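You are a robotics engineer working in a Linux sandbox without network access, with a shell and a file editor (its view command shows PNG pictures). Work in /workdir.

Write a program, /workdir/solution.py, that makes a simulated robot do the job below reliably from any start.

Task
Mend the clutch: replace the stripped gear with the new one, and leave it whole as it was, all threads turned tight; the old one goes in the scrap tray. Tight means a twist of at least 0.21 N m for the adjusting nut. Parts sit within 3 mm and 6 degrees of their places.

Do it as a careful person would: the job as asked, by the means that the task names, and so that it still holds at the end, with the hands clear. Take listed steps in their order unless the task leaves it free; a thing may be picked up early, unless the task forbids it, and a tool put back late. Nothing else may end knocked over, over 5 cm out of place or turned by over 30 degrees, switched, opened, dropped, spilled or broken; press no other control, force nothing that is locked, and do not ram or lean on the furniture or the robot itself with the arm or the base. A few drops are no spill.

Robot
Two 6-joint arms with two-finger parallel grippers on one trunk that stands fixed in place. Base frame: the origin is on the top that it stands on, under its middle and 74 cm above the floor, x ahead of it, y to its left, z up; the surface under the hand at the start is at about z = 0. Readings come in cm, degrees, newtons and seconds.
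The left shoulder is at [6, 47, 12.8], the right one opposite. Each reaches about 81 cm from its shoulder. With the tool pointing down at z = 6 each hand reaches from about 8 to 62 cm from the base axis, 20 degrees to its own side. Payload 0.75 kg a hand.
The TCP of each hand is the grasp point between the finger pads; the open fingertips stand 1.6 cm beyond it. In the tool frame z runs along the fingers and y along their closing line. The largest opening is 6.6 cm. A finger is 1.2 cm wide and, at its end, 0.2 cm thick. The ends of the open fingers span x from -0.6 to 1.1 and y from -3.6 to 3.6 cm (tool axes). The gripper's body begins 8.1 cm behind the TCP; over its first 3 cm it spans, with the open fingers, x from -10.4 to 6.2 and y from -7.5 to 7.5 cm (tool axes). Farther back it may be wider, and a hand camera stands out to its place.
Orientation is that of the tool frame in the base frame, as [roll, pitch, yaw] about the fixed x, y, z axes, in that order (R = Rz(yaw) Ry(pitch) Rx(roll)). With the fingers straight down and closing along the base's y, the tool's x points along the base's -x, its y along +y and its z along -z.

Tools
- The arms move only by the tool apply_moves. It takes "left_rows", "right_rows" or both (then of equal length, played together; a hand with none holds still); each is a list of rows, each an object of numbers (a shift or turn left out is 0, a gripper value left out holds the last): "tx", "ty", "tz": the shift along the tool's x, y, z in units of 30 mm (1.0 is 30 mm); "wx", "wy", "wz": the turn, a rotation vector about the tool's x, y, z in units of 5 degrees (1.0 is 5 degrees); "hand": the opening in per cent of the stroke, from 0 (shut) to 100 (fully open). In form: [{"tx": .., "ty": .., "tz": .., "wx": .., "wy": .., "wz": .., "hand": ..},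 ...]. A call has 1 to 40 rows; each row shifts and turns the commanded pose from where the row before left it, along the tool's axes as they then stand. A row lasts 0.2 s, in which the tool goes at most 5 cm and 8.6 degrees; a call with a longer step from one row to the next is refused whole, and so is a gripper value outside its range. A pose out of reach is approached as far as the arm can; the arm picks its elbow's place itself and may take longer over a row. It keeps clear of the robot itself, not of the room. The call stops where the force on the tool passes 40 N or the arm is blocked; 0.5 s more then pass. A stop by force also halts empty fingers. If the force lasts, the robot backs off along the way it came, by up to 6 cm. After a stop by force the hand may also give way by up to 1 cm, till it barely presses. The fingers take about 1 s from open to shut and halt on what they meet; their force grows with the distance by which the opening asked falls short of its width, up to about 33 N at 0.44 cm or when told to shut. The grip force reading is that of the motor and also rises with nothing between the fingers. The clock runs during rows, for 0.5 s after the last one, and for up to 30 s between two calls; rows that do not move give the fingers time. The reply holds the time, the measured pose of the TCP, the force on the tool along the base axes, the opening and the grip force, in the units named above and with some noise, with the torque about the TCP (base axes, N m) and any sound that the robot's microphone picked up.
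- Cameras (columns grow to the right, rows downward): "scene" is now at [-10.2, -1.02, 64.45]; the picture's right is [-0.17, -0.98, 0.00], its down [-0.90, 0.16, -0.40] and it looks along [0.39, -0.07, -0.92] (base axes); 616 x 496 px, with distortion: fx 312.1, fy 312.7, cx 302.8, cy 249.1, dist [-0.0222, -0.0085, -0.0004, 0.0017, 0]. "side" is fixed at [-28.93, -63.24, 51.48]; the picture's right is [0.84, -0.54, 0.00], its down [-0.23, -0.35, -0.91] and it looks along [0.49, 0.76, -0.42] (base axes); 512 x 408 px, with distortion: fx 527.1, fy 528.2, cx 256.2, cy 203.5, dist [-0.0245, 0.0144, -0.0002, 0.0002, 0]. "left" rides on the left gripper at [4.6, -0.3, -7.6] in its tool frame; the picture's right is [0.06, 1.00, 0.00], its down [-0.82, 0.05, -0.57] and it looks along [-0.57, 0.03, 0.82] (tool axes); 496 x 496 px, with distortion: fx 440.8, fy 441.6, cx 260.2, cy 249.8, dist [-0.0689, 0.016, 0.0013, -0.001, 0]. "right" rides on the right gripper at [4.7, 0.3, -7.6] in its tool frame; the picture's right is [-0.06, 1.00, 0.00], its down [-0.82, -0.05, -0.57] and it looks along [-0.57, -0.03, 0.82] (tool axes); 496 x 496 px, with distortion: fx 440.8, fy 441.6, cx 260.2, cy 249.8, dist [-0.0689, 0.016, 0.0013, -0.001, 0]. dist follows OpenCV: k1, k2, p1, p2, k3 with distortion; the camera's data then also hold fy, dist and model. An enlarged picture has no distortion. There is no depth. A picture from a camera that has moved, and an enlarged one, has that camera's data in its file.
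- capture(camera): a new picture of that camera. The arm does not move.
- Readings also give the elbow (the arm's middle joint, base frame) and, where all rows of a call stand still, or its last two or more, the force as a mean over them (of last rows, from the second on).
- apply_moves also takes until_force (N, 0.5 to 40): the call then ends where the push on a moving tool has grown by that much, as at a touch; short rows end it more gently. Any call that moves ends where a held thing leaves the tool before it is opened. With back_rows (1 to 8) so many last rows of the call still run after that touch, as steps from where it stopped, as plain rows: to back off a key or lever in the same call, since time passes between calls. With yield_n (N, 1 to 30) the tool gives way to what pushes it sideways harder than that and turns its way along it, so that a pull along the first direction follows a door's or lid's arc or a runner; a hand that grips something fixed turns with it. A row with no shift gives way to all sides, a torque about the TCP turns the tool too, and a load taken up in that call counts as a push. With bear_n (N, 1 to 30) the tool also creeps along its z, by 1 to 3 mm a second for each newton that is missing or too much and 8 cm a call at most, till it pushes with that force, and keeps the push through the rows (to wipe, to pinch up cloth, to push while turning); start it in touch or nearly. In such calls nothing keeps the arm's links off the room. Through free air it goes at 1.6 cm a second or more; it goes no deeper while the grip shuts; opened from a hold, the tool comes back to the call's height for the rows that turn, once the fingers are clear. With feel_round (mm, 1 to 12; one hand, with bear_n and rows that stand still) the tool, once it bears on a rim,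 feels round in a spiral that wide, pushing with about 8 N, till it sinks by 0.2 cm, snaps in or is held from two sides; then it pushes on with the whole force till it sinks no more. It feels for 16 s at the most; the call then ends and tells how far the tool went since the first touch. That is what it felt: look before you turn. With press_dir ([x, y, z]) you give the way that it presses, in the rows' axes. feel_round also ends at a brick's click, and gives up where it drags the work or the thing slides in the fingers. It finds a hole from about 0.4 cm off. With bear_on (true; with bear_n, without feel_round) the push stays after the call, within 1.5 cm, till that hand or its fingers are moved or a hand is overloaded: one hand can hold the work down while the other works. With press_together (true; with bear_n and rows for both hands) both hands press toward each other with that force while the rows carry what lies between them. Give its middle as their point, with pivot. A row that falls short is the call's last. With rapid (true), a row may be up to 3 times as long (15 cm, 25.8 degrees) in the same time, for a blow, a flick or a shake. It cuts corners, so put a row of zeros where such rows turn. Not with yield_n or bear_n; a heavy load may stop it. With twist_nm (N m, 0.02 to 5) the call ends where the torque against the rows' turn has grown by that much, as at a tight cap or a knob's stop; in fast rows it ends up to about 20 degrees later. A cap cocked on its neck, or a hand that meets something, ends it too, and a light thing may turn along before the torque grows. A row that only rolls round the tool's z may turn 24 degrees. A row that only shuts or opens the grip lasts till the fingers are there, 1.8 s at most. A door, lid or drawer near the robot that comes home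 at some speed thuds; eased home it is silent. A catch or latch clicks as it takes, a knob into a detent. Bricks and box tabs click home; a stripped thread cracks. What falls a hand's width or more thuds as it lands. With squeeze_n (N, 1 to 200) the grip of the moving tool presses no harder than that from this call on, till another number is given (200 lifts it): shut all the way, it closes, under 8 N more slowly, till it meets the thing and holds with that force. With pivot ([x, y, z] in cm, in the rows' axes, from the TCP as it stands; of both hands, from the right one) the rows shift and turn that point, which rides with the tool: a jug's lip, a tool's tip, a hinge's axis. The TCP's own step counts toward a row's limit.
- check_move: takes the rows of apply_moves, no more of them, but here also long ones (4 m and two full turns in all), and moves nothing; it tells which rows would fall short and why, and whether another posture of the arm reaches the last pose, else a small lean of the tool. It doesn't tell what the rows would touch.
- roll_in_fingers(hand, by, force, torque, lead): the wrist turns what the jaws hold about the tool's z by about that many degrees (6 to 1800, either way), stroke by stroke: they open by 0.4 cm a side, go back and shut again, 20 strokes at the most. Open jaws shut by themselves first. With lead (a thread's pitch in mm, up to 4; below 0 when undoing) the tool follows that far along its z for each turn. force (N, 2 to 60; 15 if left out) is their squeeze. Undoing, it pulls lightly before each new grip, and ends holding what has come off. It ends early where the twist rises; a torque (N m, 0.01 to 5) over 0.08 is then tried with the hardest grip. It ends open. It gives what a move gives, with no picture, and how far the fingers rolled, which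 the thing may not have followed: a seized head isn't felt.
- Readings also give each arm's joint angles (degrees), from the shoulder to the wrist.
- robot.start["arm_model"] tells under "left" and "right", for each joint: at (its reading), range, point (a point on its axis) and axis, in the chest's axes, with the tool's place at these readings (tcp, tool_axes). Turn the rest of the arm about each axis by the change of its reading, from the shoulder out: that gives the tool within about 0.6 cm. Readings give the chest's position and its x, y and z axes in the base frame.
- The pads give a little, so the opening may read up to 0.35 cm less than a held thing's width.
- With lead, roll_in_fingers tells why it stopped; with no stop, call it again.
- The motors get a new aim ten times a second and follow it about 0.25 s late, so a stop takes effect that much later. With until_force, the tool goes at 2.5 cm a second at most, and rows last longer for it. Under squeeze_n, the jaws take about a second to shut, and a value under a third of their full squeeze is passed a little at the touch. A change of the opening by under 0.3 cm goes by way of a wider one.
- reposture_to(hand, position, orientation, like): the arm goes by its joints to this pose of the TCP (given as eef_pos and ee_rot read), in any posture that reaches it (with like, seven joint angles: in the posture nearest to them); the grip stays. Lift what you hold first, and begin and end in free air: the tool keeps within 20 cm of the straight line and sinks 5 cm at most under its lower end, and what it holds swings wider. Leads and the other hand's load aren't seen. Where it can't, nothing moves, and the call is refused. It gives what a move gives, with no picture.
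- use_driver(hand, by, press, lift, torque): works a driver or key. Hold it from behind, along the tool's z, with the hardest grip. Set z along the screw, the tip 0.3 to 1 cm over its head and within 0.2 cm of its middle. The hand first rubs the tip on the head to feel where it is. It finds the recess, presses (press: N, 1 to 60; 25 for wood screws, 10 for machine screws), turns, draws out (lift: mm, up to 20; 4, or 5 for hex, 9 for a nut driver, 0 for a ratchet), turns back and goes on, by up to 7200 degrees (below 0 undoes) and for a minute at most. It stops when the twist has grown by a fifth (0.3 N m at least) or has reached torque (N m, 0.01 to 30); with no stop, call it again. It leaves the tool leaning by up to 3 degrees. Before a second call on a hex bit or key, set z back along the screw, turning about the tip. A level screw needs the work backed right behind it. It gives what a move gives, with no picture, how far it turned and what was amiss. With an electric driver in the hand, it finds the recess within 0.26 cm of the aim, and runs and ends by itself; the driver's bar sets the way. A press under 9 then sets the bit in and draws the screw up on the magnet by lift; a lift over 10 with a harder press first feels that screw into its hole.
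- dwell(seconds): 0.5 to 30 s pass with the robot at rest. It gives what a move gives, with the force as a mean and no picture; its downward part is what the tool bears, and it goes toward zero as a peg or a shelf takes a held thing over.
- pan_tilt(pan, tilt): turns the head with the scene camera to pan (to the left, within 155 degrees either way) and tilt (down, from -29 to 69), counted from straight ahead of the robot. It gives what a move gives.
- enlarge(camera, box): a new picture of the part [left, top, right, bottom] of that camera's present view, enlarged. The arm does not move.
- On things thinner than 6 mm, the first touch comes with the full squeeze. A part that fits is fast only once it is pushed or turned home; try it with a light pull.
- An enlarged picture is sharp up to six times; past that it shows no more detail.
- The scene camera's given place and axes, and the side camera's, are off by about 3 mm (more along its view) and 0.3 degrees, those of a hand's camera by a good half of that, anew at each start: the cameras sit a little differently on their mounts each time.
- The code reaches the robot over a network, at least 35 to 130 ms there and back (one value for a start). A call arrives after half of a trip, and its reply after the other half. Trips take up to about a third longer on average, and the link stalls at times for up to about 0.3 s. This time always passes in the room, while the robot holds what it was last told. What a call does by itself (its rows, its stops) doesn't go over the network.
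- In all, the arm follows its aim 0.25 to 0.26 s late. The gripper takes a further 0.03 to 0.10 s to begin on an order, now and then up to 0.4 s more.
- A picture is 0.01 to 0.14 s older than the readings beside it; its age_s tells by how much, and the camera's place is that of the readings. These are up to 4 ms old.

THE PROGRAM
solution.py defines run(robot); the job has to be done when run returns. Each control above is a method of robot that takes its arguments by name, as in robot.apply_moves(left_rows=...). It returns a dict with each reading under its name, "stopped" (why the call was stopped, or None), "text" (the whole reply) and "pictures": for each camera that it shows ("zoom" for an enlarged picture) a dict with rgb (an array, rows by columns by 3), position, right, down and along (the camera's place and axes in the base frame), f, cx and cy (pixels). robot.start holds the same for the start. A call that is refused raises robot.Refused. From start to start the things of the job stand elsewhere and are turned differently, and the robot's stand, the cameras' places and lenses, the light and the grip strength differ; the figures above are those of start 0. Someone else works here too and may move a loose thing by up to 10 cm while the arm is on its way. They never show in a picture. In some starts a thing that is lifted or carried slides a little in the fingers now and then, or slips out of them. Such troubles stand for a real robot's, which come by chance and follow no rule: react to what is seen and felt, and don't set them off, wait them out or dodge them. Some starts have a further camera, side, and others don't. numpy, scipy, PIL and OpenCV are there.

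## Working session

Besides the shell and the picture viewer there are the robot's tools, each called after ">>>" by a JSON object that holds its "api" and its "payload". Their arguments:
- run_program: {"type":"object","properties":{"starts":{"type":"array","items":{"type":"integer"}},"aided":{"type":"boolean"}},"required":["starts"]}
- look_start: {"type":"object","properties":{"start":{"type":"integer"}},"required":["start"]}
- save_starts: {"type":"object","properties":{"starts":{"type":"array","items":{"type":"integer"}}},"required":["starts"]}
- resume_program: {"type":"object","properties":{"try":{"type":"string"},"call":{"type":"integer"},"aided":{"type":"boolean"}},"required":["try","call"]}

Start 0 reads:
clock: 0.0
left_eef_pos: [29.08, 20.22, 30.84]
left_ee_rot: [179.6, -0.3, 180.0]
left_ft_force: [-0.7, 0.5, -0.7]
left_torque: [0.03, 0.03, -0.03]
left_width: 6.61
left_finger_force: 0.1
left_joint angles: [49.2, 1.3, 0.0, 72.9, 0.0, 106.3, 49.1]
left_elbow: [10.3, 42.0, 42.71]
right_eef_pos: [28.87, -2.88, 25.38]
right_ee_rot: [-179.3, -0.4, -179.9]
right_ft_force: [-0.2, 0.5, 0.9]
right_torque: [-0.01, -0.01, -0.01]
right_width: 6.61
right_finger_force: 0.1
right_joint angles: [62.6, 35.7, 0.0, 31.5, 0.1, 113.6, 62.5]
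right_elbow: [16.3, -27.22, 33.71]
chest position: [-0.01, 0.0, 12.79]
chest axes: [[1.0, 0.0, 0.0], [0.0, 1.0, 0.0], [0.0, 0.0, 1.0]]
head pan, tilt: [-9.9, 66.4]
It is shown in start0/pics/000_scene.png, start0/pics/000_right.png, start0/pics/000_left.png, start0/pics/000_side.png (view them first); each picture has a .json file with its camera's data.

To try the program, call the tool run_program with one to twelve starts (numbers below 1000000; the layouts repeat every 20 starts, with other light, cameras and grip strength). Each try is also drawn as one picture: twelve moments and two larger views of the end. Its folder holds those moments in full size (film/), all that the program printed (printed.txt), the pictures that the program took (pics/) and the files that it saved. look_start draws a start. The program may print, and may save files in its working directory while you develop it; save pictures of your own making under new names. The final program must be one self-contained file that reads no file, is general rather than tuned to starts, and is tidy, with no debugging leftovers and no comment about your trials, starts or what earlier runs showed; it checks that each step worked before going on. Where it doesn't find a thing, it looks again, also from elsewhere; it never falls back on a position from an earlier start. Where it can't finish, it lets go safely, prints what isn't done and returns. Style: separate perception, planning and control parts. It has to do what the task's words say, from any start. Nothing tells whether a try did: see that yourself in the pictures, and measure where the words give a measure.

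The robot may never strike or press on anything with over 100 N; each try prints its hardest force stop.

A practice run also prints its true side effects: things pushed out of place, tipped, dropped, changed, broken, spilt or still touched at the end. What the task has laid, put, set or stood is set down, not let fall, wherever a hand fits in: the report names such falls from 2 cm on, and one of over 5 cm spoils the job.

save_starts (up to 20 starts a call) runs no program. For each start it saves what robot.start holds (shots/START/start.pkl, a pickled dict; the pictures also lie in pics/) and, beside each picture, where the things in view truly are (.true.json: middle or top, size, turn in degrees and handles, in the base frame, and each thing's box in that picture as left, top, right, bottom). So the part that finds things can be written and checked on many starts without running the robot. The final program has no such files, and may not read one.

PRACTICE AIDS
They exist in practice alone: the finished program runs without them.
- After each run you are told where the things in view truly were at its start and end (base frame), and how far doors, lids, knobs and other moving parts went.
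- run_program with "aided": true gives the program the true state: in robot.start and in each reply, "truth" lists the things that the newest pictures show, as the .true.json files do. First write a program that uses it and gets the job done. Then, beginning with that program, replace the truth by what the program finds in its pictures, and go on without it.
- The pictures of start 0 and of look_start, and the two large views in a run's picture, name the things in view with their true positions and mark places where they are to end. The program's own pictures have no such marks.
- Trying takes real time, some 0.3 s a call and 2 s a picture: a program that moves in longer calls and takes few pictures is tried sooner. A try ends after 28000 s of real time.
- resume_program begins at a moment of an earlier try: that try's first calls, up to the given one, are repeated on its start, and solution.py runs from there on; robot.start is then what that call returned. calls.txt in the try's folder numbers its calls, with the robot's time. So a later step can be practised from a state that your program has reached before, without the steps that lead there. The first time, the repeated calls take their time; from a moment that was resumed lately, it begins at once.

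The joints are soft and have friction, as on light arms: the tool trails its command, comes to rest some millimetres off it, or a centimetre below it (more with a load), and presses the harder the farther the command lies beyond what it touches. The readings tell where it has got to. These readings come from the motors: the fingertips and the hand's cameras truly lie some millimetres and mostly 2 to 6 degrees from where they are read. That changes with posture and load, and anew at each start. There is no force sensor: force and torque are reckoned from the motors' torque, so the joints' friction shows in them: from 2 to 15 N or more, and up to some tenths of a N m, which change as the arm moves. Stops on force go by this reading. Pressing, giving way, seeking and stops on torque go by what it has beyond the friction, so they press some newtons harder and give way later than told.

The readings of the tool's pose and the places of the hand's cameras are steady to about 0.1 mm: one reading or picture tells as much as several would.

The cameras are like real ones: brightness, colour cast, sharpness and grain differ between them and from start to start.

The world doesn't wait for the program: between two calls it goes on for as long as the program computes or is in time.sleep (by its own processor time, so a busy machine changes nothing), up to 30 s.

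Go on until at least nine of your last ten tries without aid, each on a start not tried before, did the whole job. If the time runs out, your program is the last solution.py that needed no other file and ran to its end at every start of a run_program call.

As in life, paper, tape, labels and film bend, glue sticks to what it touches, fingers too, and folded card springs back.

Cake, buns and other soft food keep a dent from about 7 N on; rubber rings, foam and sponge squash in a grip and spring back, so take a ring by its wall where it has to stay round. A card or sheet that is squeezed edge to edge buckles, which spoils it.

```bash
cd /workdir; ls -laR . | head -50; cat start0/pics/*.json; nproc; free -g; python3 -c "import cv2, numpy, scipy; print(cv2.__version__, numpy.__version__, scipy.__version__)"
```

```text
.:
total 16
drwxr-xr-x  4 agent agent 4096 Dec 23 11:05 .
drwxr-xr-x 22 root  root  4096 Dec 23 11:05 ..
drwxr-xr-x  2 agent agent 4096 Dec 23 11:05 pics
drwxr-xr-x  3 agent agent 4096 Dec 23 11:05 start0

./pics:
total 8
drwxr-xr-x 2 agent agent 4096 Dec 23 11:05 .
drwxr-xr-x 4 agent agent 4096 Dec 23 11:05 ..

./start0:
total 12
drwxr-xr-x 3 agent agent 4096 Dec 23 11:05 .
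drwxr-xr-x 4 agent agent 4096 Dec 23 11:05 ..
drwxr-xr-x 2 agent agent 4096 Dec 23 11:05 pics

./start0/pics:
total 1328
drwxr-xr-x 2 agent agent   4096 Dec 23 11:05 .
drwxr-xr-x 3 agent agent   4096 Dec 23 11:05 ..
-rw-r--r-- 1 agent agent    270 Jan  1  1970 000_left.json
-rw-r--r-- 1 agent agent 295484 Jan  1  1970 000_left.png
-rw-r--r-- 1 agent agent    274 Jan  1  1970 000_right.json
-rw-r--r-- 1 agent agent 331079 Jan  1  1970 000_right.png
-rw-r--r-- 1 agent agent    274 Jan  1  1970 000_scene.json
-rw-r--r-- 1 agent agent 385854 Jan  1  1970 000_scene.png
-rw-r--r-- 1 agent agent    275 Jan  1  1970 000_side.json
-rw-r--r-- 1 agent agent 314394 Jan  1  1970 000_side.png
{"position": [24.57, 19.9, 38.41], "right": [-0.0594, 0.9982, 0.009], "down": [0.8196, 0.0436, 0.5712], "along": [0.5699, 0.0413, -0.8207], "f": 440.8, "cx": 260.2, "cy": 249.8, "fy": 441.6, "dist": [-0.0689, 0.016, 0.0013, -0.001, 0], "model": "radial", "age_s": 0.028}{"position": [24.34, -2.52, 32.96], "right": [0.0586, 0.9982, -0.0112], "down": [0.8207, -0.0418, 0.5698], "along": [0.5684, -0.0426, -0.8216], "f": 440.8, "cx": 260.2, "cy": 249.8, "fy": 441.6, "dist": [-0.0689, 0.016, 0.0013, -0.001, 0], "model": "radial", "age_s": 0.043}{"position": [-10.2, -1.02, 64.45], "right": [-0.1724, -0.985, 0.0], "down": [-0.9026, 0.158, -0.4005], "along": [0.3945, -0.0691, -0.9163], "f": 312.1, "cx": 302.8, "cy": 249.1, "fy": 312.7, "dist": [-0.0222, -0.0085, -0.0004, 0.0017, 0], "model": "radial", "age_s": 0.024}{"position": [-28.93, -63.24, 51.48], "right": [0.8386, -0.5447, 0.0], "down": [-0.229, -0.3525, -0.9074], "along": [0.4943, 0.7609, -0.4203], "f": 527.1, "cx": 256.2, "cy": 203.5, "fy": 528.2, "dist": [-0.0245, 0.0144, -0.0002, 0.0002, 0], "model": "radial", "age_s": 0.034}2
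               total        used        free      shared  buff/cache   available
Mem:               3           0           3           0           0           3
Swap:              0           0           0
4.12.0 2.3.5 1.16.1
```

View /workdir/start0/pics/000_scene.png

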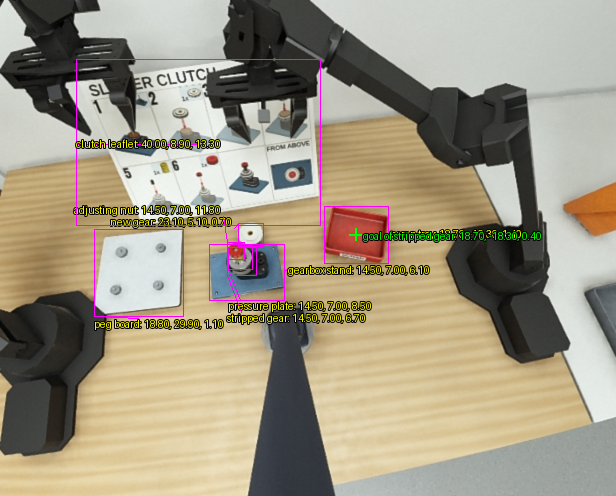

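View /workdir/start0/pics/000_right.png

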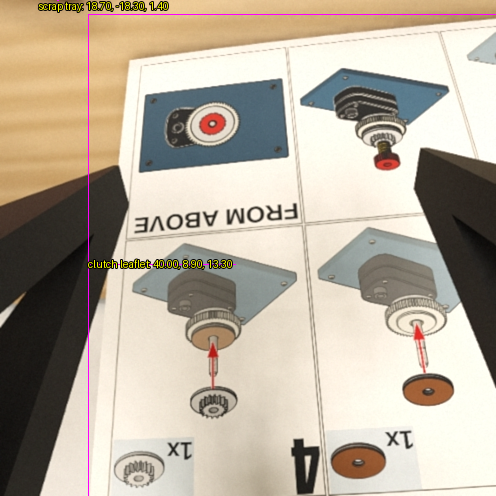

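View /workdir/start0/pics/000_left.png

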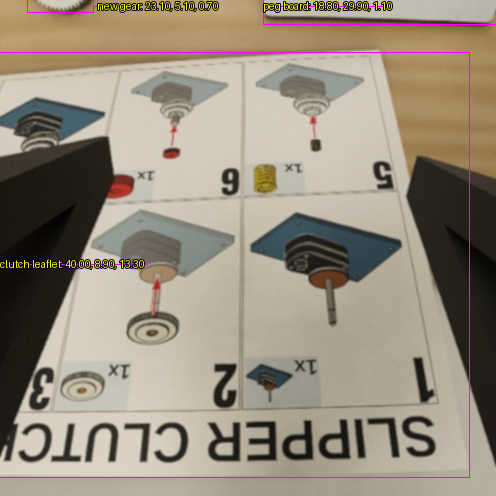

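View /workdir/start0/pics/000_side.png

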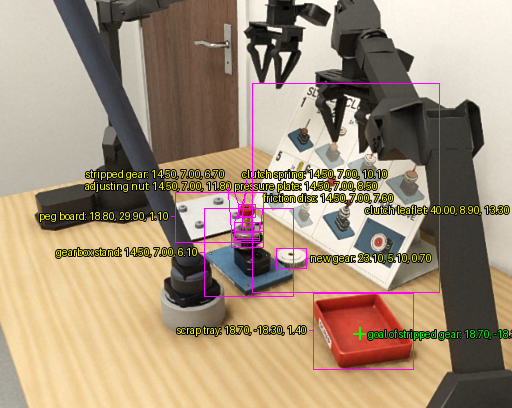

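>>> {"api": "save_starts", "payload": {"starts": [0,1,2,3,4,5,6,7,8,9,10,11,12,13,14,15,16,17,18,19]}}

```text
shots/0: start.pkl, pics/000_scene.true.json, pics/000_right.true.json, pics/000_left.true.json, pics/000_side.true.json
shots/1: start.pkl, pics/000_scene.true.json, pics/000_right.true.json, pics/000_left.true.json, pics/000_side.true.json
shots/2: start.pkl, pics/000_scene.true.json, pics/000_right.true.json, pics/000_left.true.json, pics/000_side.true.json
shots/3: start.pkl, pics/000_scene.true.json, pics/000_right.true.json, pics/000_left.true.json, pics/000_side.true.json
shots/4: start.pkl, pics/000_scene.true.json, pics/000_right.true.json, pics/000_left.true.json, pics/000_side.true.json
shots/5: start.pkl, pics/000_scene.true.json, pics/000_right.true.json, pics/000_left.true.json, pics/000_side.true.json
shots/6: start.pkl, pics/000_scene.true.json, pics/000_right.true.json, pics/000_left.true.json, pics/000_side.true.json
shots/7: start.pkl, pics/000_scene.true.json, pics/000_right.true.json, pics/000_left.true.json, pics/000_side.true.json
shots/8: start.pkl, pics/000_scene.true.json, pics/000_right.true.json, pics/000_left.true.json, pics/000_side.true.json
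shots/9: start.pkl, pics/000_scene.true.json, pics/000_right.true.json, pics/000_left.true.json, pics/000_side.true.json
shots/10: start.pkl, pics/000_scene.true.json, pics/000_right.true.json, pics/000_left.true.json, pics/000_side.true.json
shots/11: start.pkl, pics/000_scene.true.json, pics/000_right.true.json, pics/000_left.true.json, pics/000_side.true.json
shots/12: start.pkl, pics/000_scene.true.json, pics/000_right.true.json, pics/000_left.true.json, pics/000_side.true.json
shots/13: start.pkl, pics/000_scene.true.json, pics/000_right.true.json, pics/000_left.true.json, pics/000_side.true.json
shots/14: start.pkl, pics/000_scene.true.json, pics/000_right.true.json, pics/000_left.true.json, pics/000_side.true.json
shots/15: start.pkl, pics/000_scene.true.json, pics/000_right.true.json, pics/000_left.true.json, pics/000_side.true.json
shots/16: start.pkl, pics/000_scene.true.json, pics/000_right.true.json, pics/000_left.true.json, pics/000_side.true.json
shots/17: start.pkl, pics/000_scene.true.json, pics/000_right.true.json, pics/000_left.true.json, pics/000_side.true.json
shots/18: start.pkl, pics/000_scene.true.json, pics/000_right.true.json, pics/000_left.true.json, pics/000_side.true.json
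shots/19: start.pkl, pics/000_scene.true.json, pics/000_right.true.json, pics/000_left.true.json, pics/000_side.true.json
```

```bash
cd /workdir; ls -R shots/0; cat shots/0/pics/000_side.true.json; echo; cat shots/0/pics/000_scene.true.json; echo; python3 -c "
import pickle
s=pickle.load(open('shots/0/start.pkl','rb'))
for k,v in s.items():
    if k=='pictures':
        for c,p in v.items(): print(c,{a:(b if a!='rgb' else b.shape) for a,b in p.items()})
    else: print(k,v)
"
```

```text
shots/0:
pics
start.pkl

shots/0/pics:
000_left.json
000_left.png
000_left.true.json
000_right.json
000_right.png
000_right.true.json
000_scene.json
000_scene.png
000_scene.true.json
000_side.json
000_side.png
000_side.true.json
{"time_s": 0.0, "things": [{"name": "new gear", "centre": [23.1, 5.1, 0.7], "size": [5.8, 5.8, 1.4], "yaw": -68.0, "tilt": 0, "foot_top_z": [0.0, 1.4], "box": [276, 248, 306, 268]}, {"name": "friction disc", "centre": [14.5, 7.0, 7.6], "size": [4.6, 4.6, 0.5], "yaw": -90.0, "tilt": 0, "foot_top_z": [7.4, 7.9], "box": [234, 232, 259, 240]}, {"name": "pressure plate", "centre": [14.5, 7.0, 8.5], "size": [4.6, 4.6, 1.2], "yaw": -90.0, "tilt": 0, "foot_top_z": [7.9, 9.1], "box": [234, 222, 259, 238]}, {"name": "clutch spring", "centre": [14.5, 7.0, 10.1], "size": [1.5, 1.5, 2.0], "yaw": -90.0, "tilt": 0, "foot_top_z": [9.1, 11.1], "box": [242, 216, 251, 227]}, {"name": "adjusting nut", "centre": [14.5, 7.0, 11.8], "size": [2.8, 2.8, 1.4], "yaw": -90.0, "tilt": 0, "foot_top_z": [11.1, 12.5], "box": [238, 204, 255, 217]}, {"name": "stripped gear", "centre": [14.5, 7.0, 6.7], "size": [5.8, 5.8, 1.4], "yaw": -90.0, "tilt": 0, "foot_top_z": [6.0, 7.4], "box": [231, 231, 263, 247]}, {"name": "scrap tray", "top": [18.7, -18.3, 0.4], "size": [11.6, 9.6], "yaw": -112.0}, {"name":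 "clutch leaflet", "centre": [40.0, 8.9, 13.3], "size": [42.0, 19.3, 26.5], "yaw": -89.0, "tilt": 0, "foot_top_z": [0.0, 26.5], "box": [252, 83, 439, 292]}, {"name": "gearbox stand", "centre": [14.5, 7.0, 6.1], "size": [15.0, 10.0, 12.2], "yaw": -90.0, "tilt": 0, "foot_top_z": [0.0, 12.2], "box": [204, 208, 293, 296]}, {"name": "scrap tray", "centre": [18.7, -18.3, 1.4], "size": [13.0, 11.0, 2.8], "yaw": -112.0, "tilt": 0, "foot_top_z": [0.0, 2.8], "box": [313, 293, 413, 369]}, {"name": "peg board", "centre": [18.8, 29.9, 1.1], "size": [18.0, 18.0, 2.2], "yaw": -93.0, "tilt": 0, "foot_top_z": [0.0, 2.2], "box": [175, 192, 263, 242]}]}
{"time_s": 0.0, "things": [{"name": "new gear", "centre": [23.1, 5.1, 0.7], "size": [5.8, 5.8, 1.4], "yaw": -68.0, "tilt": 0, "foot_top_z": [0.0, 1.4], "box": [238, 223, 263, 246]}, {"name": "friction disc", "centre": [14.5, 7.0, 7.6], "size": [4.6, 4.6, 0.5], "yaw": -90.0, "tilt": 0, "foot_top_z": [7.4, 7.9]}, {"name": "pressure plate", "centre": [14.5, 7.0, 8.5], "size": [4.6, 4.6, 1.2], "yaw": -90.0, "tilt": 0, "foot_top_z": [7.9, 9.1], "box": [228, 247, 252, 269]}, {"name": "clutch spring", "centre": [14.5, 7.0, 10.1], "size": [1.5, 1.5, 2.0], "yaw": -90.0, "tilt": 0, "foot_top_z": [9.1, 11.1]}, {"name": "adjusting nut", "centre": [14.5, 7.0, 11.8], "size": [2.8, 2.8, 1.4], "yaw": -90.0, "tilt": 0, "foot_top_z": [11.1, 12.5], "box": [227, 242, 244, 259]}, {"name": "stripped gear", "centre": [14.5, 7.0, 6.7], "size": [5.8, 5.8, 1.4], "yaw": -90.0, "tilt": 0, "foot_top_z": [6.0, 7.4], "box": [227, 247, 256, 275]}, {"name": "scrap tray", "top": [18.7, -18.3, 0.4], "size": [11.6, 9.6], "yaw": -112.0}, {"name": "clutch leaflet", "centre": [40.0, 8.9, 13.3], "size": [42.0, 19.3, 26.5], "yaw": -89.0, "tilt": 0, "foot_top_z": [0.0, 26.5], "box":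 [76, 59, 320, 225]}, {"name": "gearbox stand", "centre": [14.5, 7.0, 6.1], "size": [15.0, 10.0, 12.2], "yaw": -90.0, "tilt": 0, "foot_top_z": [0.0, 12.2], "box": [209, 244, 284, 300]}, {"name": "scrap tray", "centre": [18.7, -18.3, 1.4], "size": [13.0, 11.0, 2.8], "yaw": -112.0, "tilt": 0, "foot_top_z": [0.0, 2.8], "box": [324, 206, 388, 263]}, {"name": "peg board", "centre": [18.8, 29.9, 1.1], "size": [18.0, 18.0, 2.2], "yaw": -93.0, "tilt": 0, "foot_top_z": [0.0, 2.2], "box": [94, 229, 183, 316]}]}
stopped None
text clock: 0.0
left_eef_pos: [29.08, 20.22, 30.84]
left_ee_rot: [179.6, -0.3, 180.0]
left_ft_force: [-0.7, 0.5, -0.7]
left_torque: [0.03, 0.03, -0.03]
left_width: 6.61
left_finger_force: 0.1
left_joint angles: [49.2, 1.3, 0.0, 72.9, 0.0, 106.3, 49.1]
left_elbow: [10.3, 42.0, 42.71]
right_eef_pos: [28.87, -2.88, 25.38]
right_ee_rot: [-179.3, -0.4, -179.9]
right_ft_force: [-0.2, 0.5, 0.9]
right_torque: [-0.01, -0.01, -0.01]
right_width: 6.61
right_finger_force: 0.1
right_joint angles: [62.6, 35.7, 0.0, 31.5, 0.1, 113.6, 62.5]
right_elbow: [16.3, -27.22, 33.71]
chest position: [-0.01, 0.0, 12.79]
chest axes: [[1.0, 0.0, 0.0], [0.0, 1.0, 0.0], [0.0, 0.0, 1.0]]
head pan, tilt: [-9.9, 66.4]
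clock 0.0
left_eef_pos [29.08, 20.22, 30.84]
left_ee_rot [179.6, -0.3, 180.0]
left_ft_force [-0.7, 0.5, -0.7]
left_torque [0.03, 0.03, -0.03]
left_width 6.61
left_finger_force 0.1
left_joint angles [49.2, 1.3, 0.0, 72.9, 0.0, 106.3, 49.1]
left_elbow [10.3, 42.0, 42.71]
right_eef_pos [28.87, -2.88, 25.38]
right_ee_rot [-179.3, -0.4, -179.9]
right_ft_force [-0.2, 0.5, 0.9]
right_torque [-0.01, -0.01, -0.01]
right_width 6.61
right_finger_force 0.1
right_joint angles [62.6, 35.7, 0.0, 31.5, 0.1, 113.6, 62.5]
right_elbow [16.3, -27.22, 33.71]
chest position [-0.01, 0.0, 12.79]
chest axes [[1.0, 0.0, 0.0], [0.0, 1.0, 0.0], [0.0, 0.0, 1.0]]
head pan, tilt [-9.9, 66.4]
scene {'position': array([-10.2 ,  -1.02,  64.45]), 'right': array([-0.1724, -0.985 ,  0.    ]), 'down': array([-0.9026,  0.158 , -0.4005]), 'along': array([ 0.3945, -0.0691, -0.9163]), 'f': 312.1, 'cx': 302.8, 'cy': 249.1, 'fy': 312.7, 'dist': array([-0.0222, -0.0085, -0.0004,  0.0017,  0.    ]), 'model': 'radial', 'age_s': 0.024, 'rgb': (496, 616, 3)}
right {'position': array([24.34, -2.52, 32.96]), 'right': array([ 0.0586,  0.9982, -0.0112]), 'down': array([ 0.8207, -0.0418,  0.5698]), 'along': array([ 0.5684, -0.0426, -0.8216]), 'f': 440.8, 'cx': 260.2, 'cy': 249.8, 'fy': 441.6, 'dist': array([-0.0689,  0.016 ,  0.0013, -0.001 ,  0.    ]), 'model': 'radial', 'age_s': 0.043, 'rgb': (496, 496, 3)}
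left {'position': array([24.57, 19.9 , 38.41]), 'right': array([-0.0594,  0.9982,  0.009 ]), 'down': array([0.8196, 0.0436, 0.5712]), 'along': array([ 0.5699,  0.0413, -0.8207]), 'f': 440.8, 'cx': 260.2, 'cy': 249.8, 'fy': 441.6, 'dist': array([-0.0689,  0.016 ,  0.0013, -0.001 ,  0.    ]), 'model': 'radial', 'age_s': 0.028, 'rgb': (496, 496, 3)}
side {'position': array([-28.93, -63.24,  51.48]), 'right': array([ 0.8386, -0.5447,  0.    ]), 'down': array([-0.229 , -0.3525, -0.9074]), 'along': array([ 0.4943,  0.7609, -0.4203]), 'f': 527.1, 'cx': 256.2, 'cy': 203.5, 'fy': 528.2, 'dist': array([-0.0245,  0.0144, -0.0002,  0.0002,  0.    ]), 'model': 'radial', 'age_s': 0.034, 'rgb': (408, 512, 3)}
arm_model {'left': {'at': [49.22, 1.34, 0.0, 72.89, -0.01, 106.33, 49.13], 'range': [[-175.0, 175.0], [-104.0, 70.0], [0.0, 0.0], [2.0, 178.0], [-175.0, 175.0], [-105.0, 126.0], [-175.0, 175.0]], 'point': [[6.0, 47.0, -4.8], [6.0, 47.0, 0.0], [6.0, 47.0, 0.0], [10.35, 41.96, 29.86], [22.92, 27.39, 35.29], [29.2, 20.1, 38.01], [29.14, 20.18, 27.54]], 'axis': [[0.0, 0.0, -1.0], [0.7573, 0.6531, 0.0], [0.0, 0.0, 0.0], [0.7573, 0.6531, 0.0], [-0.6285, 0.7288, -0.2718], [0.7572, 0.6531, 0.0002], [0.0062, -0.0074, 1.0]], 'slides': [False, False, False, False, False, False, False], 'tcp': [29.09, 20.25, 18.04], 'tool_axes': [[-1.0, 0.0008, 0.0054], [0.0008, 1.0, 0.0074], [-0.0054, 0.0074, -1.0]]}, 'right': {'at': [62.56, 35.71, 0.0, 31.45, 0.09, 113.65, 62.5], 'range': [[-175.0, 175.0], [-104.0, 70.0], [0.0, 0.0], [2.0, 178.0], [-175.0, 175.0], [-105.0, 126.0], [-175.0, 175.0]], 'point': [[6.0, -47.0, -4.8], [6.0, -47.0, 0.0], [6.0, -47.0, 0.0], [16.3, -27.17, 20.89], [24.79, -10.81, 28.65], [29.04, -2.63, 32.53], [28.95, -2.75, 22.05]], 'axis': [[0.0, 0.0, 1.0], [-0.8875, 0.4607, 0.0],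 [0.0, 0.0, 0.0], [-0.8875, 0.4607, 0.0], [0.4246, 0.818, 0.3881], [-0.8878, 0.4602, 0.0015], [-0.0079, -0.0119, -0.9999]], 'slides': [False, False, False, False, False, False, False], 'tcp': [28.89, -2.87, 12.56], 'tool_axes': [[-1.0, -0.0009, 0.0071], [-0.001, 0.9999, -0.0119], [-0.0071, -0.0119, -0.9999]]}}
```

```bash
cd /workdir; python3 -c "
import json,pickle,glob
for i in range(20):
    T={}
    for f in glob.glob(f'shots/{i}/pics/*.true.json'):
        for t in json.load(open(f))['things']:
            if 'centre' in t: T[t['name']]=t
    s=pickle.load(open(f'shots/{i}/start.pkl','rb'))
    print('==',i, s['left_eef_pos'], s['right_eef_pos'], s['chest position'], s['head pan, tilt'], list(s['pictures']), s['pictures']['scene']['position'], s['pictures']['scene']['f'], s['pictures']['left']['f'])
    for n in sorted(T): t=T[n]; print('   ',n,t['centre'],t['size'],t['yaw'],t['foot_top_z'])
"
python3 -c "
from PIL import Image
for cam in ['scene','side']:
  for g in range(2):
    ims=[Image.open(f'/workdir/shots/{i}/pics/000_{cam}.png') for i in range(g*10,g*10+10)]
    w,h=ims[0].size
    M=Image.new('RGB',(w*4,h*3))
    for k,im in enumerate(ims): M.paste(im,((k%4)*w,(k//4)*h))
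    M.save(f'/workdir/pics/m_{cam}{g}.png')
"
```

```text
== 0 [29.08, 20.22, 30.84] [28.87, -2.88, 25.38] [-0.01, 0.0, 12.79] [-9.9, 66.4] ['scene', 'right', 'left', 'side'] [-10.2   -1.02  64.45] 312.1 440.8
    adjusting nut [14.5, 7.0, 11.8] [2.8, 2.8, 1.4] -90.0 [11.1, 12.5]
    clutch leaflet [40.0, 8.9, 13.3] [42.0, 19.3, 26.5] -89.0 [0.0, 26.5]
    clutch spring [14.5, 7.0, 10.1] [1.5, 1.5, 2.0] -90.0 [9.1, 11.1]
    friction disc [14.5, 7.0, 7.6] [4.6, 4.6, 0.5] -90.0 [7.4, 7.9]
    gearbox stand [14.5, 7.0, 6.1] [15.0, 10.0, 12.2] -90.0 [0.0, 12.2]
    new gear [23.1, 5.1, 0.7] [5.8, 5.8, 1.4] -68.0 [0.0, 1.4]
    peg board [18.8, 29.9, 1.1] [18.0, 18.0, 2.2] -93.0 [0.0, 2.2]
    pressure plate [14.5, 7.0, 8.5] [4.6, 4.6, 1.2] -90.0 [7.9, 9.1]
    scrap tray [18.7, -18.3, 1.4] [13.0, 11.0, 2.8] -112.0 [0.0, 2.8]
    stripped gear [14.5, 7.0, 6.7] [5.8, 5.8, 1.4] -90.0 [6.0, 7.4]
== 1 [34.3, 8.8, 25.39] [30.92, -17.33, 25.5] [0.01, -0.0, 12.8] [-13.4, 63.4] ['scene', 'right', 'left', 'side'] [-9.91 -1.45 64.77] 299.5 440.8
    adjusting nut [19.5, -3.0, 11.8] [2.8, 2.8, 1.4] -90.0 [11.1, 12.5]
    clutch leaflet [47.3, -4.4, 13.3] [42.0, 19.3, 26.5] -90.0 [0.0, 26.5]
    clutch spring [19.5, -3.0, 10.1] [1.5, 1.5, 2.0] -90.0 [9.1, 11.1]
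    friction disc [19.5, -3.0, 7.6] [4.6, 4.6, 0.5] -90.0 [7.4, 7.9]
    gearbox stand [19.5, -3.0, 6.1] [15.0, 10.0, 12.2] -90.0 [0.0, 12.2]
    new gear [24.0, 22.2, 2.4] [5.8, 5.8, 1.4] -90.0 [1.7, 3.1]
    peg board [19.5, 18.0, 1.1] [18.0, 18.0, 2.2] -90.0 [0.0, 2.2]
    pressure plate [19.5, -3.0, 8.5] [4.6, 4.6, 1.2] -90.0 [7.9, 9.1]
    scrap tray [15.7, -25.7, 1.4] [13.0, 11.0, 2.8] -71.0 [0.0, 2.8]
    stripped gear [19.5, -3.0, 6.7] [5.8, 5.8, 1.4] -90.0 [6.0, 7.4]
== 2 [30.25, 28.97, 34.67] [28.77, -3.58, 25.35] [-0.01, 0.01, 12.81] [11.7, 63.3] ['scene', 'right', 'left', 'side'] [-9.86  1.27 64.78] 293.8 440.8
    adjusting nut [14.5, 7.0, 11.8] [2.8, 2.8, 1.4] -90.0 [11.1, 12.5]
    clutch leaflet [39.5, -1.2, 13.3] [42.0, 19.3, 26.5] -86.0 [0.0, 26.5]
    clutch spring [14.5, 7.0, 10.1] [1.5, 1.5, 2.0] -90.0 [9.1, 11.1]
    friction disc [14.5, 7.0, 7.6] [4.6, 4.6, 0.5] -90.0 [7.4, 7.9]
    gearbox stand [14.5, 7.0, 6.1] [15.0, 10.0, 12.2] -90.0 [0.0, 12.2]
    new gear [18.4, 13.0, 2.1] [5.8, 5.8, 1.4] -120.0 [1.4, 2.8]
    peg board [14.9, 29.9, 1.1] [18.0, 18.0, 2.2] -87.0 [0.0, 2.2]
    pressure plate [14.5, 7.0, 8.5] [4.6, 4.6, 1.2] -90.0 [7.9, 9.1]
    scrap tray [14.1, -14.8, 1.4] [13.0, 11.0, 2.8] -120.0 [0.0, 2.8]
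    stripped gear [14.5, 7.0, 6.7] [5.8, 5.8, 1.4] -90.0 [6.0, 7.4]
== 3 [34.8, 6.75, 25.37] [29.06, -20.29, 28.6] [-0.01, 0.01, 12.79] [-0.6, 58.9] ['scene', 'right', 'left', 'side'] [-9.22 -0.08 65.29] 271.2 440.8
    adjusting nut [14.5, -3.0, 11.8] [2.8, 2.8, 1.4] -90.0 [11.1, 12.5]
    clutch leaflet [40.5, 4.8, 13.3] [42.0, 19.3, 26.5] -88.0 [0.0, 26.5]
    clutch spring [14.5, -3.0, 10.1] [1.5, 1.5, 2.0] -90.0 [9.1, 11.1]
    friction disc [14.5, -3.0, 7.6] [4.6, 4.6, 0.5] -90.0 [7.4, 7.9]
    gearbox stand [14.5, -3.0, 6.1] [15.0, 10.0, 12.2] -90.0 [0.0, 12.2]
    new gear [19.0, 22.2, 2.4] [5.8, 5.8, 1.4] -90.0 [1.7, 3.1]
    peg board [14.5, 18.0, 1.1] [18.0, 18.0, 2.2] -90.0 [0.0, 2.2]
    pressure plate [14.5, -3.0, 8.5] [4.6, 4.6, 1.2] -90.0 [7.9, 9.1]
    scrap tray [12.8, -26.8, 1.4] [13.0, 11.0, 2.8] -94.0 [0.0, 2.8]
    stripped gear [14.5, -3.0, 6.7] [5.8, 5.8, 1.4] -90.0 [6.0, 7.4]
== 4 [30.88, 17.44, 30.35] [27.59, -8.91, 29.73] [-0.0, 0.01, 12.82] [-2.2, 62.5] ['scene', 'right', 'left', 'side'] [-9.63 -0.25 64.87] 332.7 440.8
    adjusting nut [19.5, 2.0, 11.8] [2.8, 2.8, 1.4] -90.0 [11.1, 12.5]
    clutch leaflet [44.4, 4.4, 13.3] [42.0, 19.3, 26.5] -82.0 [0.0, 26.5]
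    clutch spring [19.5, 2.0, 10.1] [1.5, 1.5, 2.0] -90.0 [9.1, 11.1]
    friction disc [19.5, 2.0, 7.6] [4.6, 4.6, 0.5] -90.0 [7.4, 7.9]
    gearbox stand [19.5, 2.0, 6.1] [15.0, 10.0, 12.2] -90.0 [0.0, 12.2]
    new gear [24.0, 27.2, 2.4] [5.8, 5.8, 1.4] -90.0 [1.7, 3.1]
    peg board [19.5, 23.0, 1.1] [18.0, 18.0, 2.2] -90.0 [0.0, 2.2]
    pressure plate [19.5, 2.0, 8.5] [4.6, 4.6, 1.2] -90.0 [7.9, 9.1]
    scrap tray [18.2, -22.3, 1.4] [13.0, 11.0, 2.8] -105.0 [0.0, 2.8]
    stripped gear [19.5, 2.0, 6.7] [5.8, 5.8, 1.4] -90.0 [6.0, 7.4]
== 5 [29.94, 18.93, 25.53] [32.62, -13.73, 25.43] [0.0, -0.0, 12.81] [0.9, 64.6] ['scene', 'right', 'left', 'side'] [-9.88  0.09 64.64] 288.3 440.8
    adjusting nut [19.5, 2.0, 11.8] [2.8, 2.8, 1.4] -90.0 [11.1, 12.5]
    clutch leaflet [44.7, 3.0, 13.3] [42.0, 19.3, 26.5] -88.0 [0.0, 26.5]
    clutch spring [19.5, 2.0, 10.1] [1.5, 1.5, 2.0] -90.0 [9.1, 11.1]
    friction disc [19.5, 2.0, 7.6] [4.6, 4.6, 0.5] -90.0 [7.4, 7.9]
    gearbox stand [19.5, 2.0, 6.1] [15.0, 10.0, 12.2] -90.0 [0.0, 12.2]
    new gear [24.0, 27.2, 2.4] [5.8, 5.8, 1.4] -90.0 [1.7, 3.1]
    peg board [19.5, 23.0, 1.1] [18.0, 18.0, 2.2] -90.0 [0.0, 2.2]
    pressure plate [19.5, 2.0, 8.5] [4.6, 4.6, 1.2] -90.0 [7.9, 9.1]
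    scrap tray [15.5, -23.3, 1.4] [13.0, 11.0, 2.8] -74.0 [0.0, 2.8]
    stripped gear [19.5, 2.0, 6.7] [5.8, 5.8, 1.4] -90.0 [6.0, 7.4]
== 6 [31.49, 32.17, 35.12] [30.06, -47.02, 32.62] [-0.02, 0.0, 12.79] [12.0, 58.7] ['scene', 'right', 'left', 'side'] [-9.34  1.41 65.31] 299.8 440.8
    adjusting nut [14.5, 7.0, 11.8] [2.8, 2.8, 1.4] -90.0 [11.1, 12.5]
    clutch leaflet [41.8, 4.0, 13.3] [42.0, 19.3, 26.5] -89.0 [0.0, 26.5]
    clutch spring [14.5, 7.0, 10.1] [1.5, 1.5, 2.0] -90.0 [9.1, 11.1]
    friction disc [14.5, 7.0, 7.6] [4.6, 4.6, 0.5] -90.0 [7.4, 7.9]
    new gear [21.7, 9.9, 1.2] [5.8, 5.8, 1.4] 121.0 [-0.6, 3.0]
    peg board [15.3, 29.3, 1.1] [18.0, 18.0, 2.2] -75.0 [0.0, 2.2]
    pressure plate [14.5, 7.0, 8.5] [4.6, 4.6, 1.2] -90.0 [7.9, 9.1]
    stripped gear [14.5, 7.0, 6.7] [5.8, 5.8, 1.4] -90.0 [6.0, 7.4]
== 7 [30.28, 18.39, 25.55] [34.41, -8.65, 25.39] [-0.02, 0.01, 12.8] [-4.2, 59.3] ['scene', 'right', 'left', 'side'] [-9.27 -0.5  65.24] 307.3 440.8
    adjusting nut [19.5, 2.0, 11.8] [2.8, 2.8, 1.4] -90.0 [11.1, 12.5]
    clutch leaflet [45.6, -1.9, 13.3] [42.0, 19.3, 26.5] -90.0 [0.0, 26.5]
    clutch spring [19.5, 2.0, 10.1] [1.5, 1.5, 2.0] -90.0 [9.1, 11.1]
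    friction disc [19.5, 2.0, 7.6] [4.6, 4.6, 0.5] -90.0 [7.4, 7.9]
    gearbox stand [19.5, 2.0, 6.1] [15.0, 10.0, 12.2] -90.0 [0.0, 12.2]
    new gear [24.0, 27.2, 2.4] [5.8, 5.8, 1.4] -90.0 [1.7, 3.1]
    peg board [19.5, 23.0, 1.1] [18.0, 18.0, 2.2] -90.0 [0.0, 2.2]
    pressure plate [19.5, 2.0, 8.5] [4.6, 4.6, 1.2] -90.0 [7.9, 9.1]
    scrap tray [22.7, -23.0, 1.4] [13.0, 11.0, 2.8] -86.0 [0.0, 2.8]
    stripped gear [19.5, 2.0, 6.7] [5.8, 5.8, 1.4] -90.0 [6.0, 7.4]
== 8 [30.06, 18.84, 27.76] [33.59, -11.34, 25.5] [0.01, -0.01, 12.8] [-4.7, 61.6] ['scene', 'right', 'left', 'side'] [-9.54 -0.54 64.97] 300.5 440.8
    adjusting nut [19.5, 2.0, 11.8] [2.8, 2.8, 1.4] -90.0 [11.1, 12.5]
    clutch leaflet [45.1, -1.9, 13.3] [42.0, 19.3, 26.5] -86.0 [0.0, 26.5]
    clutch spring [19.5, 2.0, 10.1] [1.5, 1.5, 2.0] -90.0 [9.1, 11.1]
    friction disc [19.5, 2.0, 7.6] [4.6, 4.6, 0.5] -90.0 [7.4, 7.9]
    gearbox stand [19.5, 2.0, 6.1] [15.0, 10.0, 12.2] -90.0 [0.0, 12.2]
    new gear [24.0, 27.2, 2.4] [5.8, 5.8, 1.4] -90.0 [1.7, 3.1]
    peg board [19.5, 23.0, 1.1] [18.0, 18.0, 2.2] -90.0 [0.0, 2.2]
    pressure plate [19.5, 2.0, 8.5] [4.6, 4.6, 1.2] -90.0 [7.9, 9.1]
    scrap tray [22.7, -21.5, 1.4] [13.0, 11.0, 2.8] -65.0 [0.0, 2.8]
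    stripped gear [19.5, 2.0, 6.7] [5.8, 5.8, 1.4] -90.0 [6.0, 7.4]
== 9 [31.06, 28.05, 32.64] [30.04, -47.02, 32.66] [-0.0, 0.02, 12.79] [-5.7, 68.8] ['scene', 'right', 'left', 'side'] [-10.44  -0.56  64.22] 279.0 440.8
    adjusting nut [14.5, 7.0, 11.8] [2.8, 2.8, 1.4] -90.0 [11.1, 12.5]
    clutch leaflet [39.9, 6.0, 13.3] [42.0, 19.3, 26.5] -88.0 [0.0, 26.5]
    clutch spring [14.5, 7.0, 10.1] [1.5, 1.5, 2.0] -90.0 [9.1, 11.1]
    friction disc [14.5, 7.0, 7.6] [4.6, 4.6, 0.5] -90.0 [7.4, 7.9]
    gearbox stand [14.5, 7.0, 6.1] [15.0, 10.0, 12.2] -90.0 [0.0, 12.2]
    new gear [17.9, 13.9, 2.1] [5.8, 5.8, 1.4] -64.0 [1.4, 2.8]
    peg board [18.0, 28.8, 1.1] [18.0, 18.0, 2.2] -87.0 [0.0, 2.2]
    pressure plate [14.5, 7.0, 8.5] [4.6, 4.6, 1.2] -90.0 [7.9, 9.1]
    stripped gear [14.5, 7.0, 6.7] [5.8, 5.8, 1.4] -90.0 [6.0, 7.4]
== 10 [34.42, 8.64, 25.33] [30.35, -18.29, 25.57] [0.01, 0.01, 12.81] [-5.6, 65.6] ['scene', 'right', 'left', 'side'] [-10.03  -0.58  64.54] 283.3 440.8
    adjusting nut [14.5, -3.0, 11.8] [2.8, 2.8, 1.4] -90.0 [11.1, 12.5]
    clutch leaflet [40.8, -1.4, 13.3] [42.0, 19.3, 26.5] -87.0 [0.0, 26.5]
    clutch spring [14.5, -3.0, 10.1] [1.5, 1.5, 2.0] -90.0 [9.1, 11.1]
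    friction disc [14.5, -3.0, 7.6] [4.6, 4.6, 0.5] -90.0 [7.4, 7.9]
    gearbox stand [14.5, -3.0, 6.1] [15.0, 10.0, 12.2] -90.0 [0.0, 12.2]
    new gear [19.0, 22.2, 2.4] [5.8, 5.8, 1.4] -90.0 [1.7, 3.1]
    peg board [14.5, 18.0, 1.1] [18.0, 18.0, 2.2] -90.0 [0.0, 2.2]
    pressure plate [14.5, -3.0, 8.5] [4.6, 4.6, 1.2] -90.0 [7.9, 9.1]
    scrap tray [13.1, -24.9, 1.4] [13.0, 11.0, 2.8] -70.0 [0.0, 2.8]
    stripped gear [14.5, -3.0, 6.7] [5.8, 5.8, 1.4] -90.0 [6.0, 7.4]
== 11 [29.36, 19.91, 27.64] [34.14, -9.58, 25.34] [-0.01, -0.01, 12.8] [2.6, 59.7] ['scene', 'right', 'left', 'side'] [-9.3   0.3  65.19] 290.2 440.8
    adjusting nut [14.5, 2.0, 11.8] [2.8, 2.8, 1.4] -90.0 [11.1, 12.5]
    clutch leaflet [39.6, -5.9, 13.3] [42.0, 19.3, 26.5] -94.0 [0.0, 26.5]
    clutch spring [14.5, 2.0, 10.1] [1.5, 1.5, 2.0] -90.0 [9.1, 11.1]
    friction disc [14.5, 2.0, 7.6] [4.6, 4.6, 0.5] -90.0 [7.4, 7.9]
    gearbox stand [14.5, 2.0, 6.1] [15.0, 10.0, 12.2] -90.0 [0.0, 12.2]
    new gear [19.0, 27.2, 2.4] [5.8, 5.8, 1.4] -90.0 [1.7, 3.1]
    peg board [14.5, 23.0, 1.1] [18.0, 18.0, 2.2] -90.0 [0.0, 2.2]
    pressure plate [14.5, 2.0, 8.5] [4.6, 4.6, 1.2] -90.0 [7.9, 9.1]
    scrap tray [10.6, -21.6, 1.4] [13.0, 11.0, 2.8] -69.0 [0.0, 2.8]
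    stripped gear [14.5, 2.0, 6.7] [5.8, 5.8, 1.4] -90.0 [6.0, 7.4]
== 12 [30.19, 18.46, 25.49] [34.05, -9.89, 25.4] [0.01, -0.01, 12.82] [7.6, 56.6] ['scene', 'right', 'left', 'side'] [-9.02  0.94 65.57] 291.8 440.8
    adjusting nut [24.5, 7.0, 11.8] [2.8, 2.8, 1.4] -90.0 [11.1, 12.5]
    clutch leaflet [49.4, 5.2, 13.3] [42.0, 19.3, 26.5] -91.0 [0.0, 26.5]
    clutch spring [24.5, 7.0, 10.1] [1.5, 1.5, 2.0] -90.0 [9.1, 11.1]
    friction disc [24.5, 7.0, 7.6] [4.6, 4.6, 0.5] -90.0 [7.4, 7.9]
    gearbox stand [24.5, 7.0, 6.1] [15.0, 10.0, 12.2] -90.0 [0.0, 12.2]
    new gear [31.3, 11.2, 1.5] [5.8, 5.8, 1.4] 36.0 [-0.7, 3.6]
    peg board [28.4, 27.0, 1.1] [18.0, 18.0, 2.2] -91.0 [0.0, 2.2]
    pressure plate [24.5, 7.0, 8.5] [4.6, 4.6, 1.2] -90.0 [7.9, 9.1]
    scrap tray [25.5, -18.3, 1.4] [13.0, 11.0, 2.8] -97.0 [0.0, 2.8]
    stripped gear [24.5, 7.0, 6.7] [5.8, 5.8, 1.4] -90.0 [6.0, 7.4]
== 13 [28.8, 3.82, 28.22] [38.06, -33.46, 28.63] [0.01, 0.0, 12.81] [-22.3, 68.8] ['scene', 'right', 'left', 'side'] [-10.83  -2.12  64.21] 270.6 440.8
    adjusting nut [19.5, -3.0, 11.8] [2.8, 2.8, 1.4] -90.0 [11.1, 12.5]
    clutch leaflet [45.3, 0.7, 13.3] [42.0, 19.3, 26.5] -93.0 [0.0, 26.5]
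    clutch spring [19.5, -3.0, 10.1] [1.5, 1.5, 2.0] -90.0 [9.1, 11.1]
    friction disc [19.5, -3.0, 7.6] [4.6, 4.6, 0.5] -90.0 [7.4, 7.9]
    gearbox stand [19.5, -3.0, 6.1] [15.0, 10.0, 12.2] -90.0 [0.0, 12.2]
    new gear [16.2, 3.4, 2.1] [5.8, 5.8, 1.4] 73.0 [1.4, 2.8]
    peg board [20.4, 18.8, 1.1] [18.0, 18.0, 2.2] -92.0 [0.0, 2.2]
    pressure plate [19.5, -3.0, 8.5] [4.6, 4.6, 1.2] -90.0 [7.9, 9.1]
    scrap tray [18.6, -23.0, 1.4] [13.0, 11.0, 2.8] -86.0 [0.0, 2.8]
    stripped gear [19.5, -3.0, 6.7] [5.8, 5.8, 1.4] -90.0 [6.0, 7.4]
== 14 [35.04, 22.88, 25.54] [28.77, -3.71, 25.32] [0.0, 0.01, 12.81] [-4.9, 62.5] ['scene', 'right', 'left', 'side'] [-9.65 -0.55 64.88] 285.4 440.8
    adjusting nut [24.5, 7.0, 11.8] [2.8, 2.8, 1.4] -90.0 [11.1, 12.5]
    clutch leaflet [50.3, 17.9, 13.3] [42.0, 19.3, 26.5] -88.0 [0.0, 26.5]
    clutch spring [24.5, 7.0, 10.1] [1.5, 1.5, 2.0] -90.0 [9.1, 11.1]
    friction disc [24.5, 7.0, 7.6] [4.6, 4.6, 0.5] -90.0 [7.4, 7.9]
    gearbox stand [24.5, 7.0, 6.1] [15.0, 10.0, 12.2] -90.0 [0.0, 12.2]
    new gear [31.3, 8.0, 1.5] [5.8, 5.8, 1.4] 97.0 [-0.4, 3.3]
    peg board [26.4, 28.3, 1.1] [18.0, 18.0, 2.2] -80.0 [0.0, 2.2]
    pressure plate [24.5, 7.0, 8.5] [4.6, 4.6, 1.2] -90.0 [7.9, 9.1]
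    scrap tray [22.2, -12.5, 1.4] [13.0, 11.0, 2.8] -53.0 [0.0, 2.8]
    stripped gear [24.5, 7.0, 6.7] [5.8, 5.8, 1.4] -90.0 [6.0, 7.4]
== 15 [33.64, 24.92, 25.6] [34.78, -6.97, 25.37] [-0.0, 0.01, 12.8] [11.5, 68.8] ['scene', 'right', 'left', 'side'] [-10.52   1.11  64.21] 314.3 440.8
    adjusting nut [14.5, 2.0, 11.8] [2.8, 2.8, 1.4] -90.0 [11.1, 12.5]
    clutch leaflet [39.9, -1.8, 13.3] [42.0, 19.3, 26.5] -92.0 [0.0, 26.5]
    clutch spring [14.5, 2.0, 10.1] [1.5, 1.5, 2.0] -90.0 [9.1, 11.1]
    friction disc [14.5, 2.0, 7.6] [4.6, 4.6, 0.5] -90.0 [7.4, 7.9]
    gearbox stand [14.5, 2.0, 6.1] [15.0, 10.0, 12.2] -90.0 [0.0, 12.2]
    new gear [19.0, 27.2, 2.4] [5.8, 5.8, 1.4] -90.0 [1.7, 3.1]
    peg board [14.5, 23.0, 1.1] [18.0, 18.0, 2.2] -90.0 [0.0, 2.2]
    pressure plate [14.5, 2.0, 8.5] [4.6, 4.6, 1.2] -90.0 [7.9, 9.1]
    scrap tray [15.1, -21.5, 1.4] [13.0, 11.0, 2.8] -99.0 [0.0, 2.8]
    stripped gear [14.5, 2.0, 6.7] [5.8, 5.8, 1.4] -90.0 [6.0, 7.4]
== 16 [34.08, 9.81, 25.37] [30.13, -18.62, 25.58] [0.0, -0.0, 12.79] [10.6, 56.8] ['scene', 'right', 'left', 'side'] [-9.1   1.29 65.55] 277.3 440.8
    adjusting nut [24.5, -3.0, 11.8] [2.8, 2.8, 1.4] -90.0 [11.1, 12.5]
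    clutch leaflet [49.7, -3.9, 13.3] [42.0, 19.3, 26.5] -93.0 [0.0, 26.5]
    clutch spring [24.5, -3.0, 10.1] [1.5, 1.5, 2.0] -90.0 [9.1, 11.1]
    friction disc [24.5, -3.0, 7.6] [4.6, 4.6, 0.5] -90.0 [7.4, 7.9]
    gearbox stand [24.5, -3.0, 6.1] [15.0, 10.0, 12.2] -90.0 [0.0, 12.2]
    new gear [38.2, 24.3, 0.7] [5.8, 5.8, 1.4] -11.0 [0.0, 1.4]
    peg board [24.5, 18.0, 1.1] [18.0, 18.0, 2.2] -90.0 [0.0, 2.2]
    pressure plate [24.5, -3.0, 8.5] [4.6, 4.6, 1.2] -90.0 [7.9, 9.1]
    scrap tray [21.8, -23.0, 1.4] [13.0, 11.0, 2.8] -89.0 [0.0, 2.8]
    stripped gear [24.5, -3.0, 6.7] [5.8, 5.8, 1.4] -90.0 [6.0, 7.4]
== 17 [32.44, 26.46, 25.61] [28.93, -2.04, 25.35] [0.01, 0.02, 12.81] [12.9, 62.9] ['scene', 'right', 'left', 'side'] [-9.84  1.41 64.82] 274.8 440.8
    adjusting nut [14.5, 7.0, 11.8] [2.8, 2.8, 1.4] -90.0 [11.1, 12.5]
    clutch leaflet [40.1, 10.9, 13.3] [42.0, 19.3, 26.5] -93.0 [0.0, 26.5]
    clutch spring [14.5, 7.0, 10.1] [1.5, 1.5, 2.0] -90.0 [9.1, 11.1]
    friction disc [14.5, 7.0, 7.6] [4.6, 4.6, 0.5] -90.0 [7.4, 7.9]
    gearbox stand [14.5, 7.0, 6.1] [15.0, 10.0, 12.2] -90.0 [0.0, 12.2]
    new gear [15.1, 12.3, 2.1] [5.8, 5.8, 1.4] 30.0 [1.4, 2.8]
    peg board [17.0, 28.3, 1.1] [18.0, 18.0, 2.2] -100.0 [0.0, 2.2]
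    pressure plate [14.5, 7.0, 8.5] [4.6, 4.6, 1.2] -90.0 [7.9, 9.1]
    scrap tray [13.5, -13.7, 1.4] [13.0, 11.0, 2.8] -94.0 [0.0, 2.8]
    stripped gear [14.5, 7.0, 6.7] [5.8, 5.8, 1.4] -90.0 [6.0, 7.4]
== 18 [40.15, 30.91, 25.47] [34.82, -6.78, 25.33] [0.0, 0.01, 12.81] [2.7, 67.4] ['scene', 'right', 'left', 'side'] [-10.24   0.27  64.35] 285.3 440.8
    adjusting nut [14.5, 7.0, 11.8] [2.8, 2.8, 1.4] -90.0 [11.1, 12.5]
    clutch leaflet [40.2, 8.5, 13.3] [42.0, 19.3, 26.5] -87.0 [0.0, 26.5]
    clutch spring [14.5, 7.0, 10.1] [1.5, 1.5, 2.0] -90.0 [9.1, 11.1]
    friction disc [14.5, 7.0, 7.6] [4.6, 4.6, 0.5] -90.0 [7.4, 7.9]
    gearbox stand [14.5, 7.0, 6.1] [15.0, 10.0, 12.2] -90.0 [0.0, 12.2]
    new gear [14.5, 13.4, 2.1] [5.8, 5.8, 1.4] 56.0 [1.4, 2.8]
    peg board [14.5, 28.0, 1.1] [18.0, 18.0, 2.2] -90.0 [0.0, 2.2]
    pressure plate [14.5, 7.0, 8.5] [4.6, 4.6, 1.2] -90.0 [7.9, 9.1]
    scrap tray [21.4, -16.0, 1.4] [13.0, 11.0, 2.8] -97.0 [0.0, 2.8]
    stripped gear [14.5, 7.0, 6.7] [5.8, 5.8, 1.4] -90.0 [6.0, 7.4]
== 19 [35.36, 35.19, 25.61] [30.05, -47.0, 32.65] [-0.01, -0.0, 12.8] [-6.0, 55.8] ['scene', 'right', 'left', 'side'] [-8.91 -0.75 65.67] 275.3 440.8
    adjusting nut [14.5, 7.0, 11.8] [2.8, 2.8, 1.4] -90.0 [11.1, 12.5]
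    clutch leaflet [41.8, 6.7, 13.3] [42.0, 19.3, 26.5] -90.0 [0.0, 26.5]
    clutch spring [14.5, 7.0, 10.1] [1.5, 1.5, 2.0] -90.0 [9.1, 11.1]
    friction disc [14.5, 7.0, 7.6] [4.6, 4.6, 0.5] -90.0 [7.4, 7.9]
    gearbox stand [14.5, 7.0, 6.1] [15.0, 10.0, 12.2] -90.0 [0.0, 12.2]
    new gear [11.4, 13.0, 2.1] [5.8, 5.8, 1.4] 0.0 [1.4, 2.8]
    peg board [14.6, 27.9, 1.1] [18.0, 18.0, 2.2] -85.0 [0.0, 2.2]
    pressure plate [14.5, 7.0, 8.5] [4.6, 4.6, 1.2] -90.0 [7.9, 9.1]
    stripped gear [14.5, 7.0, 6.7] [5.8, 5.8, 1.4] -90.0 [6.0, 7.4]
```

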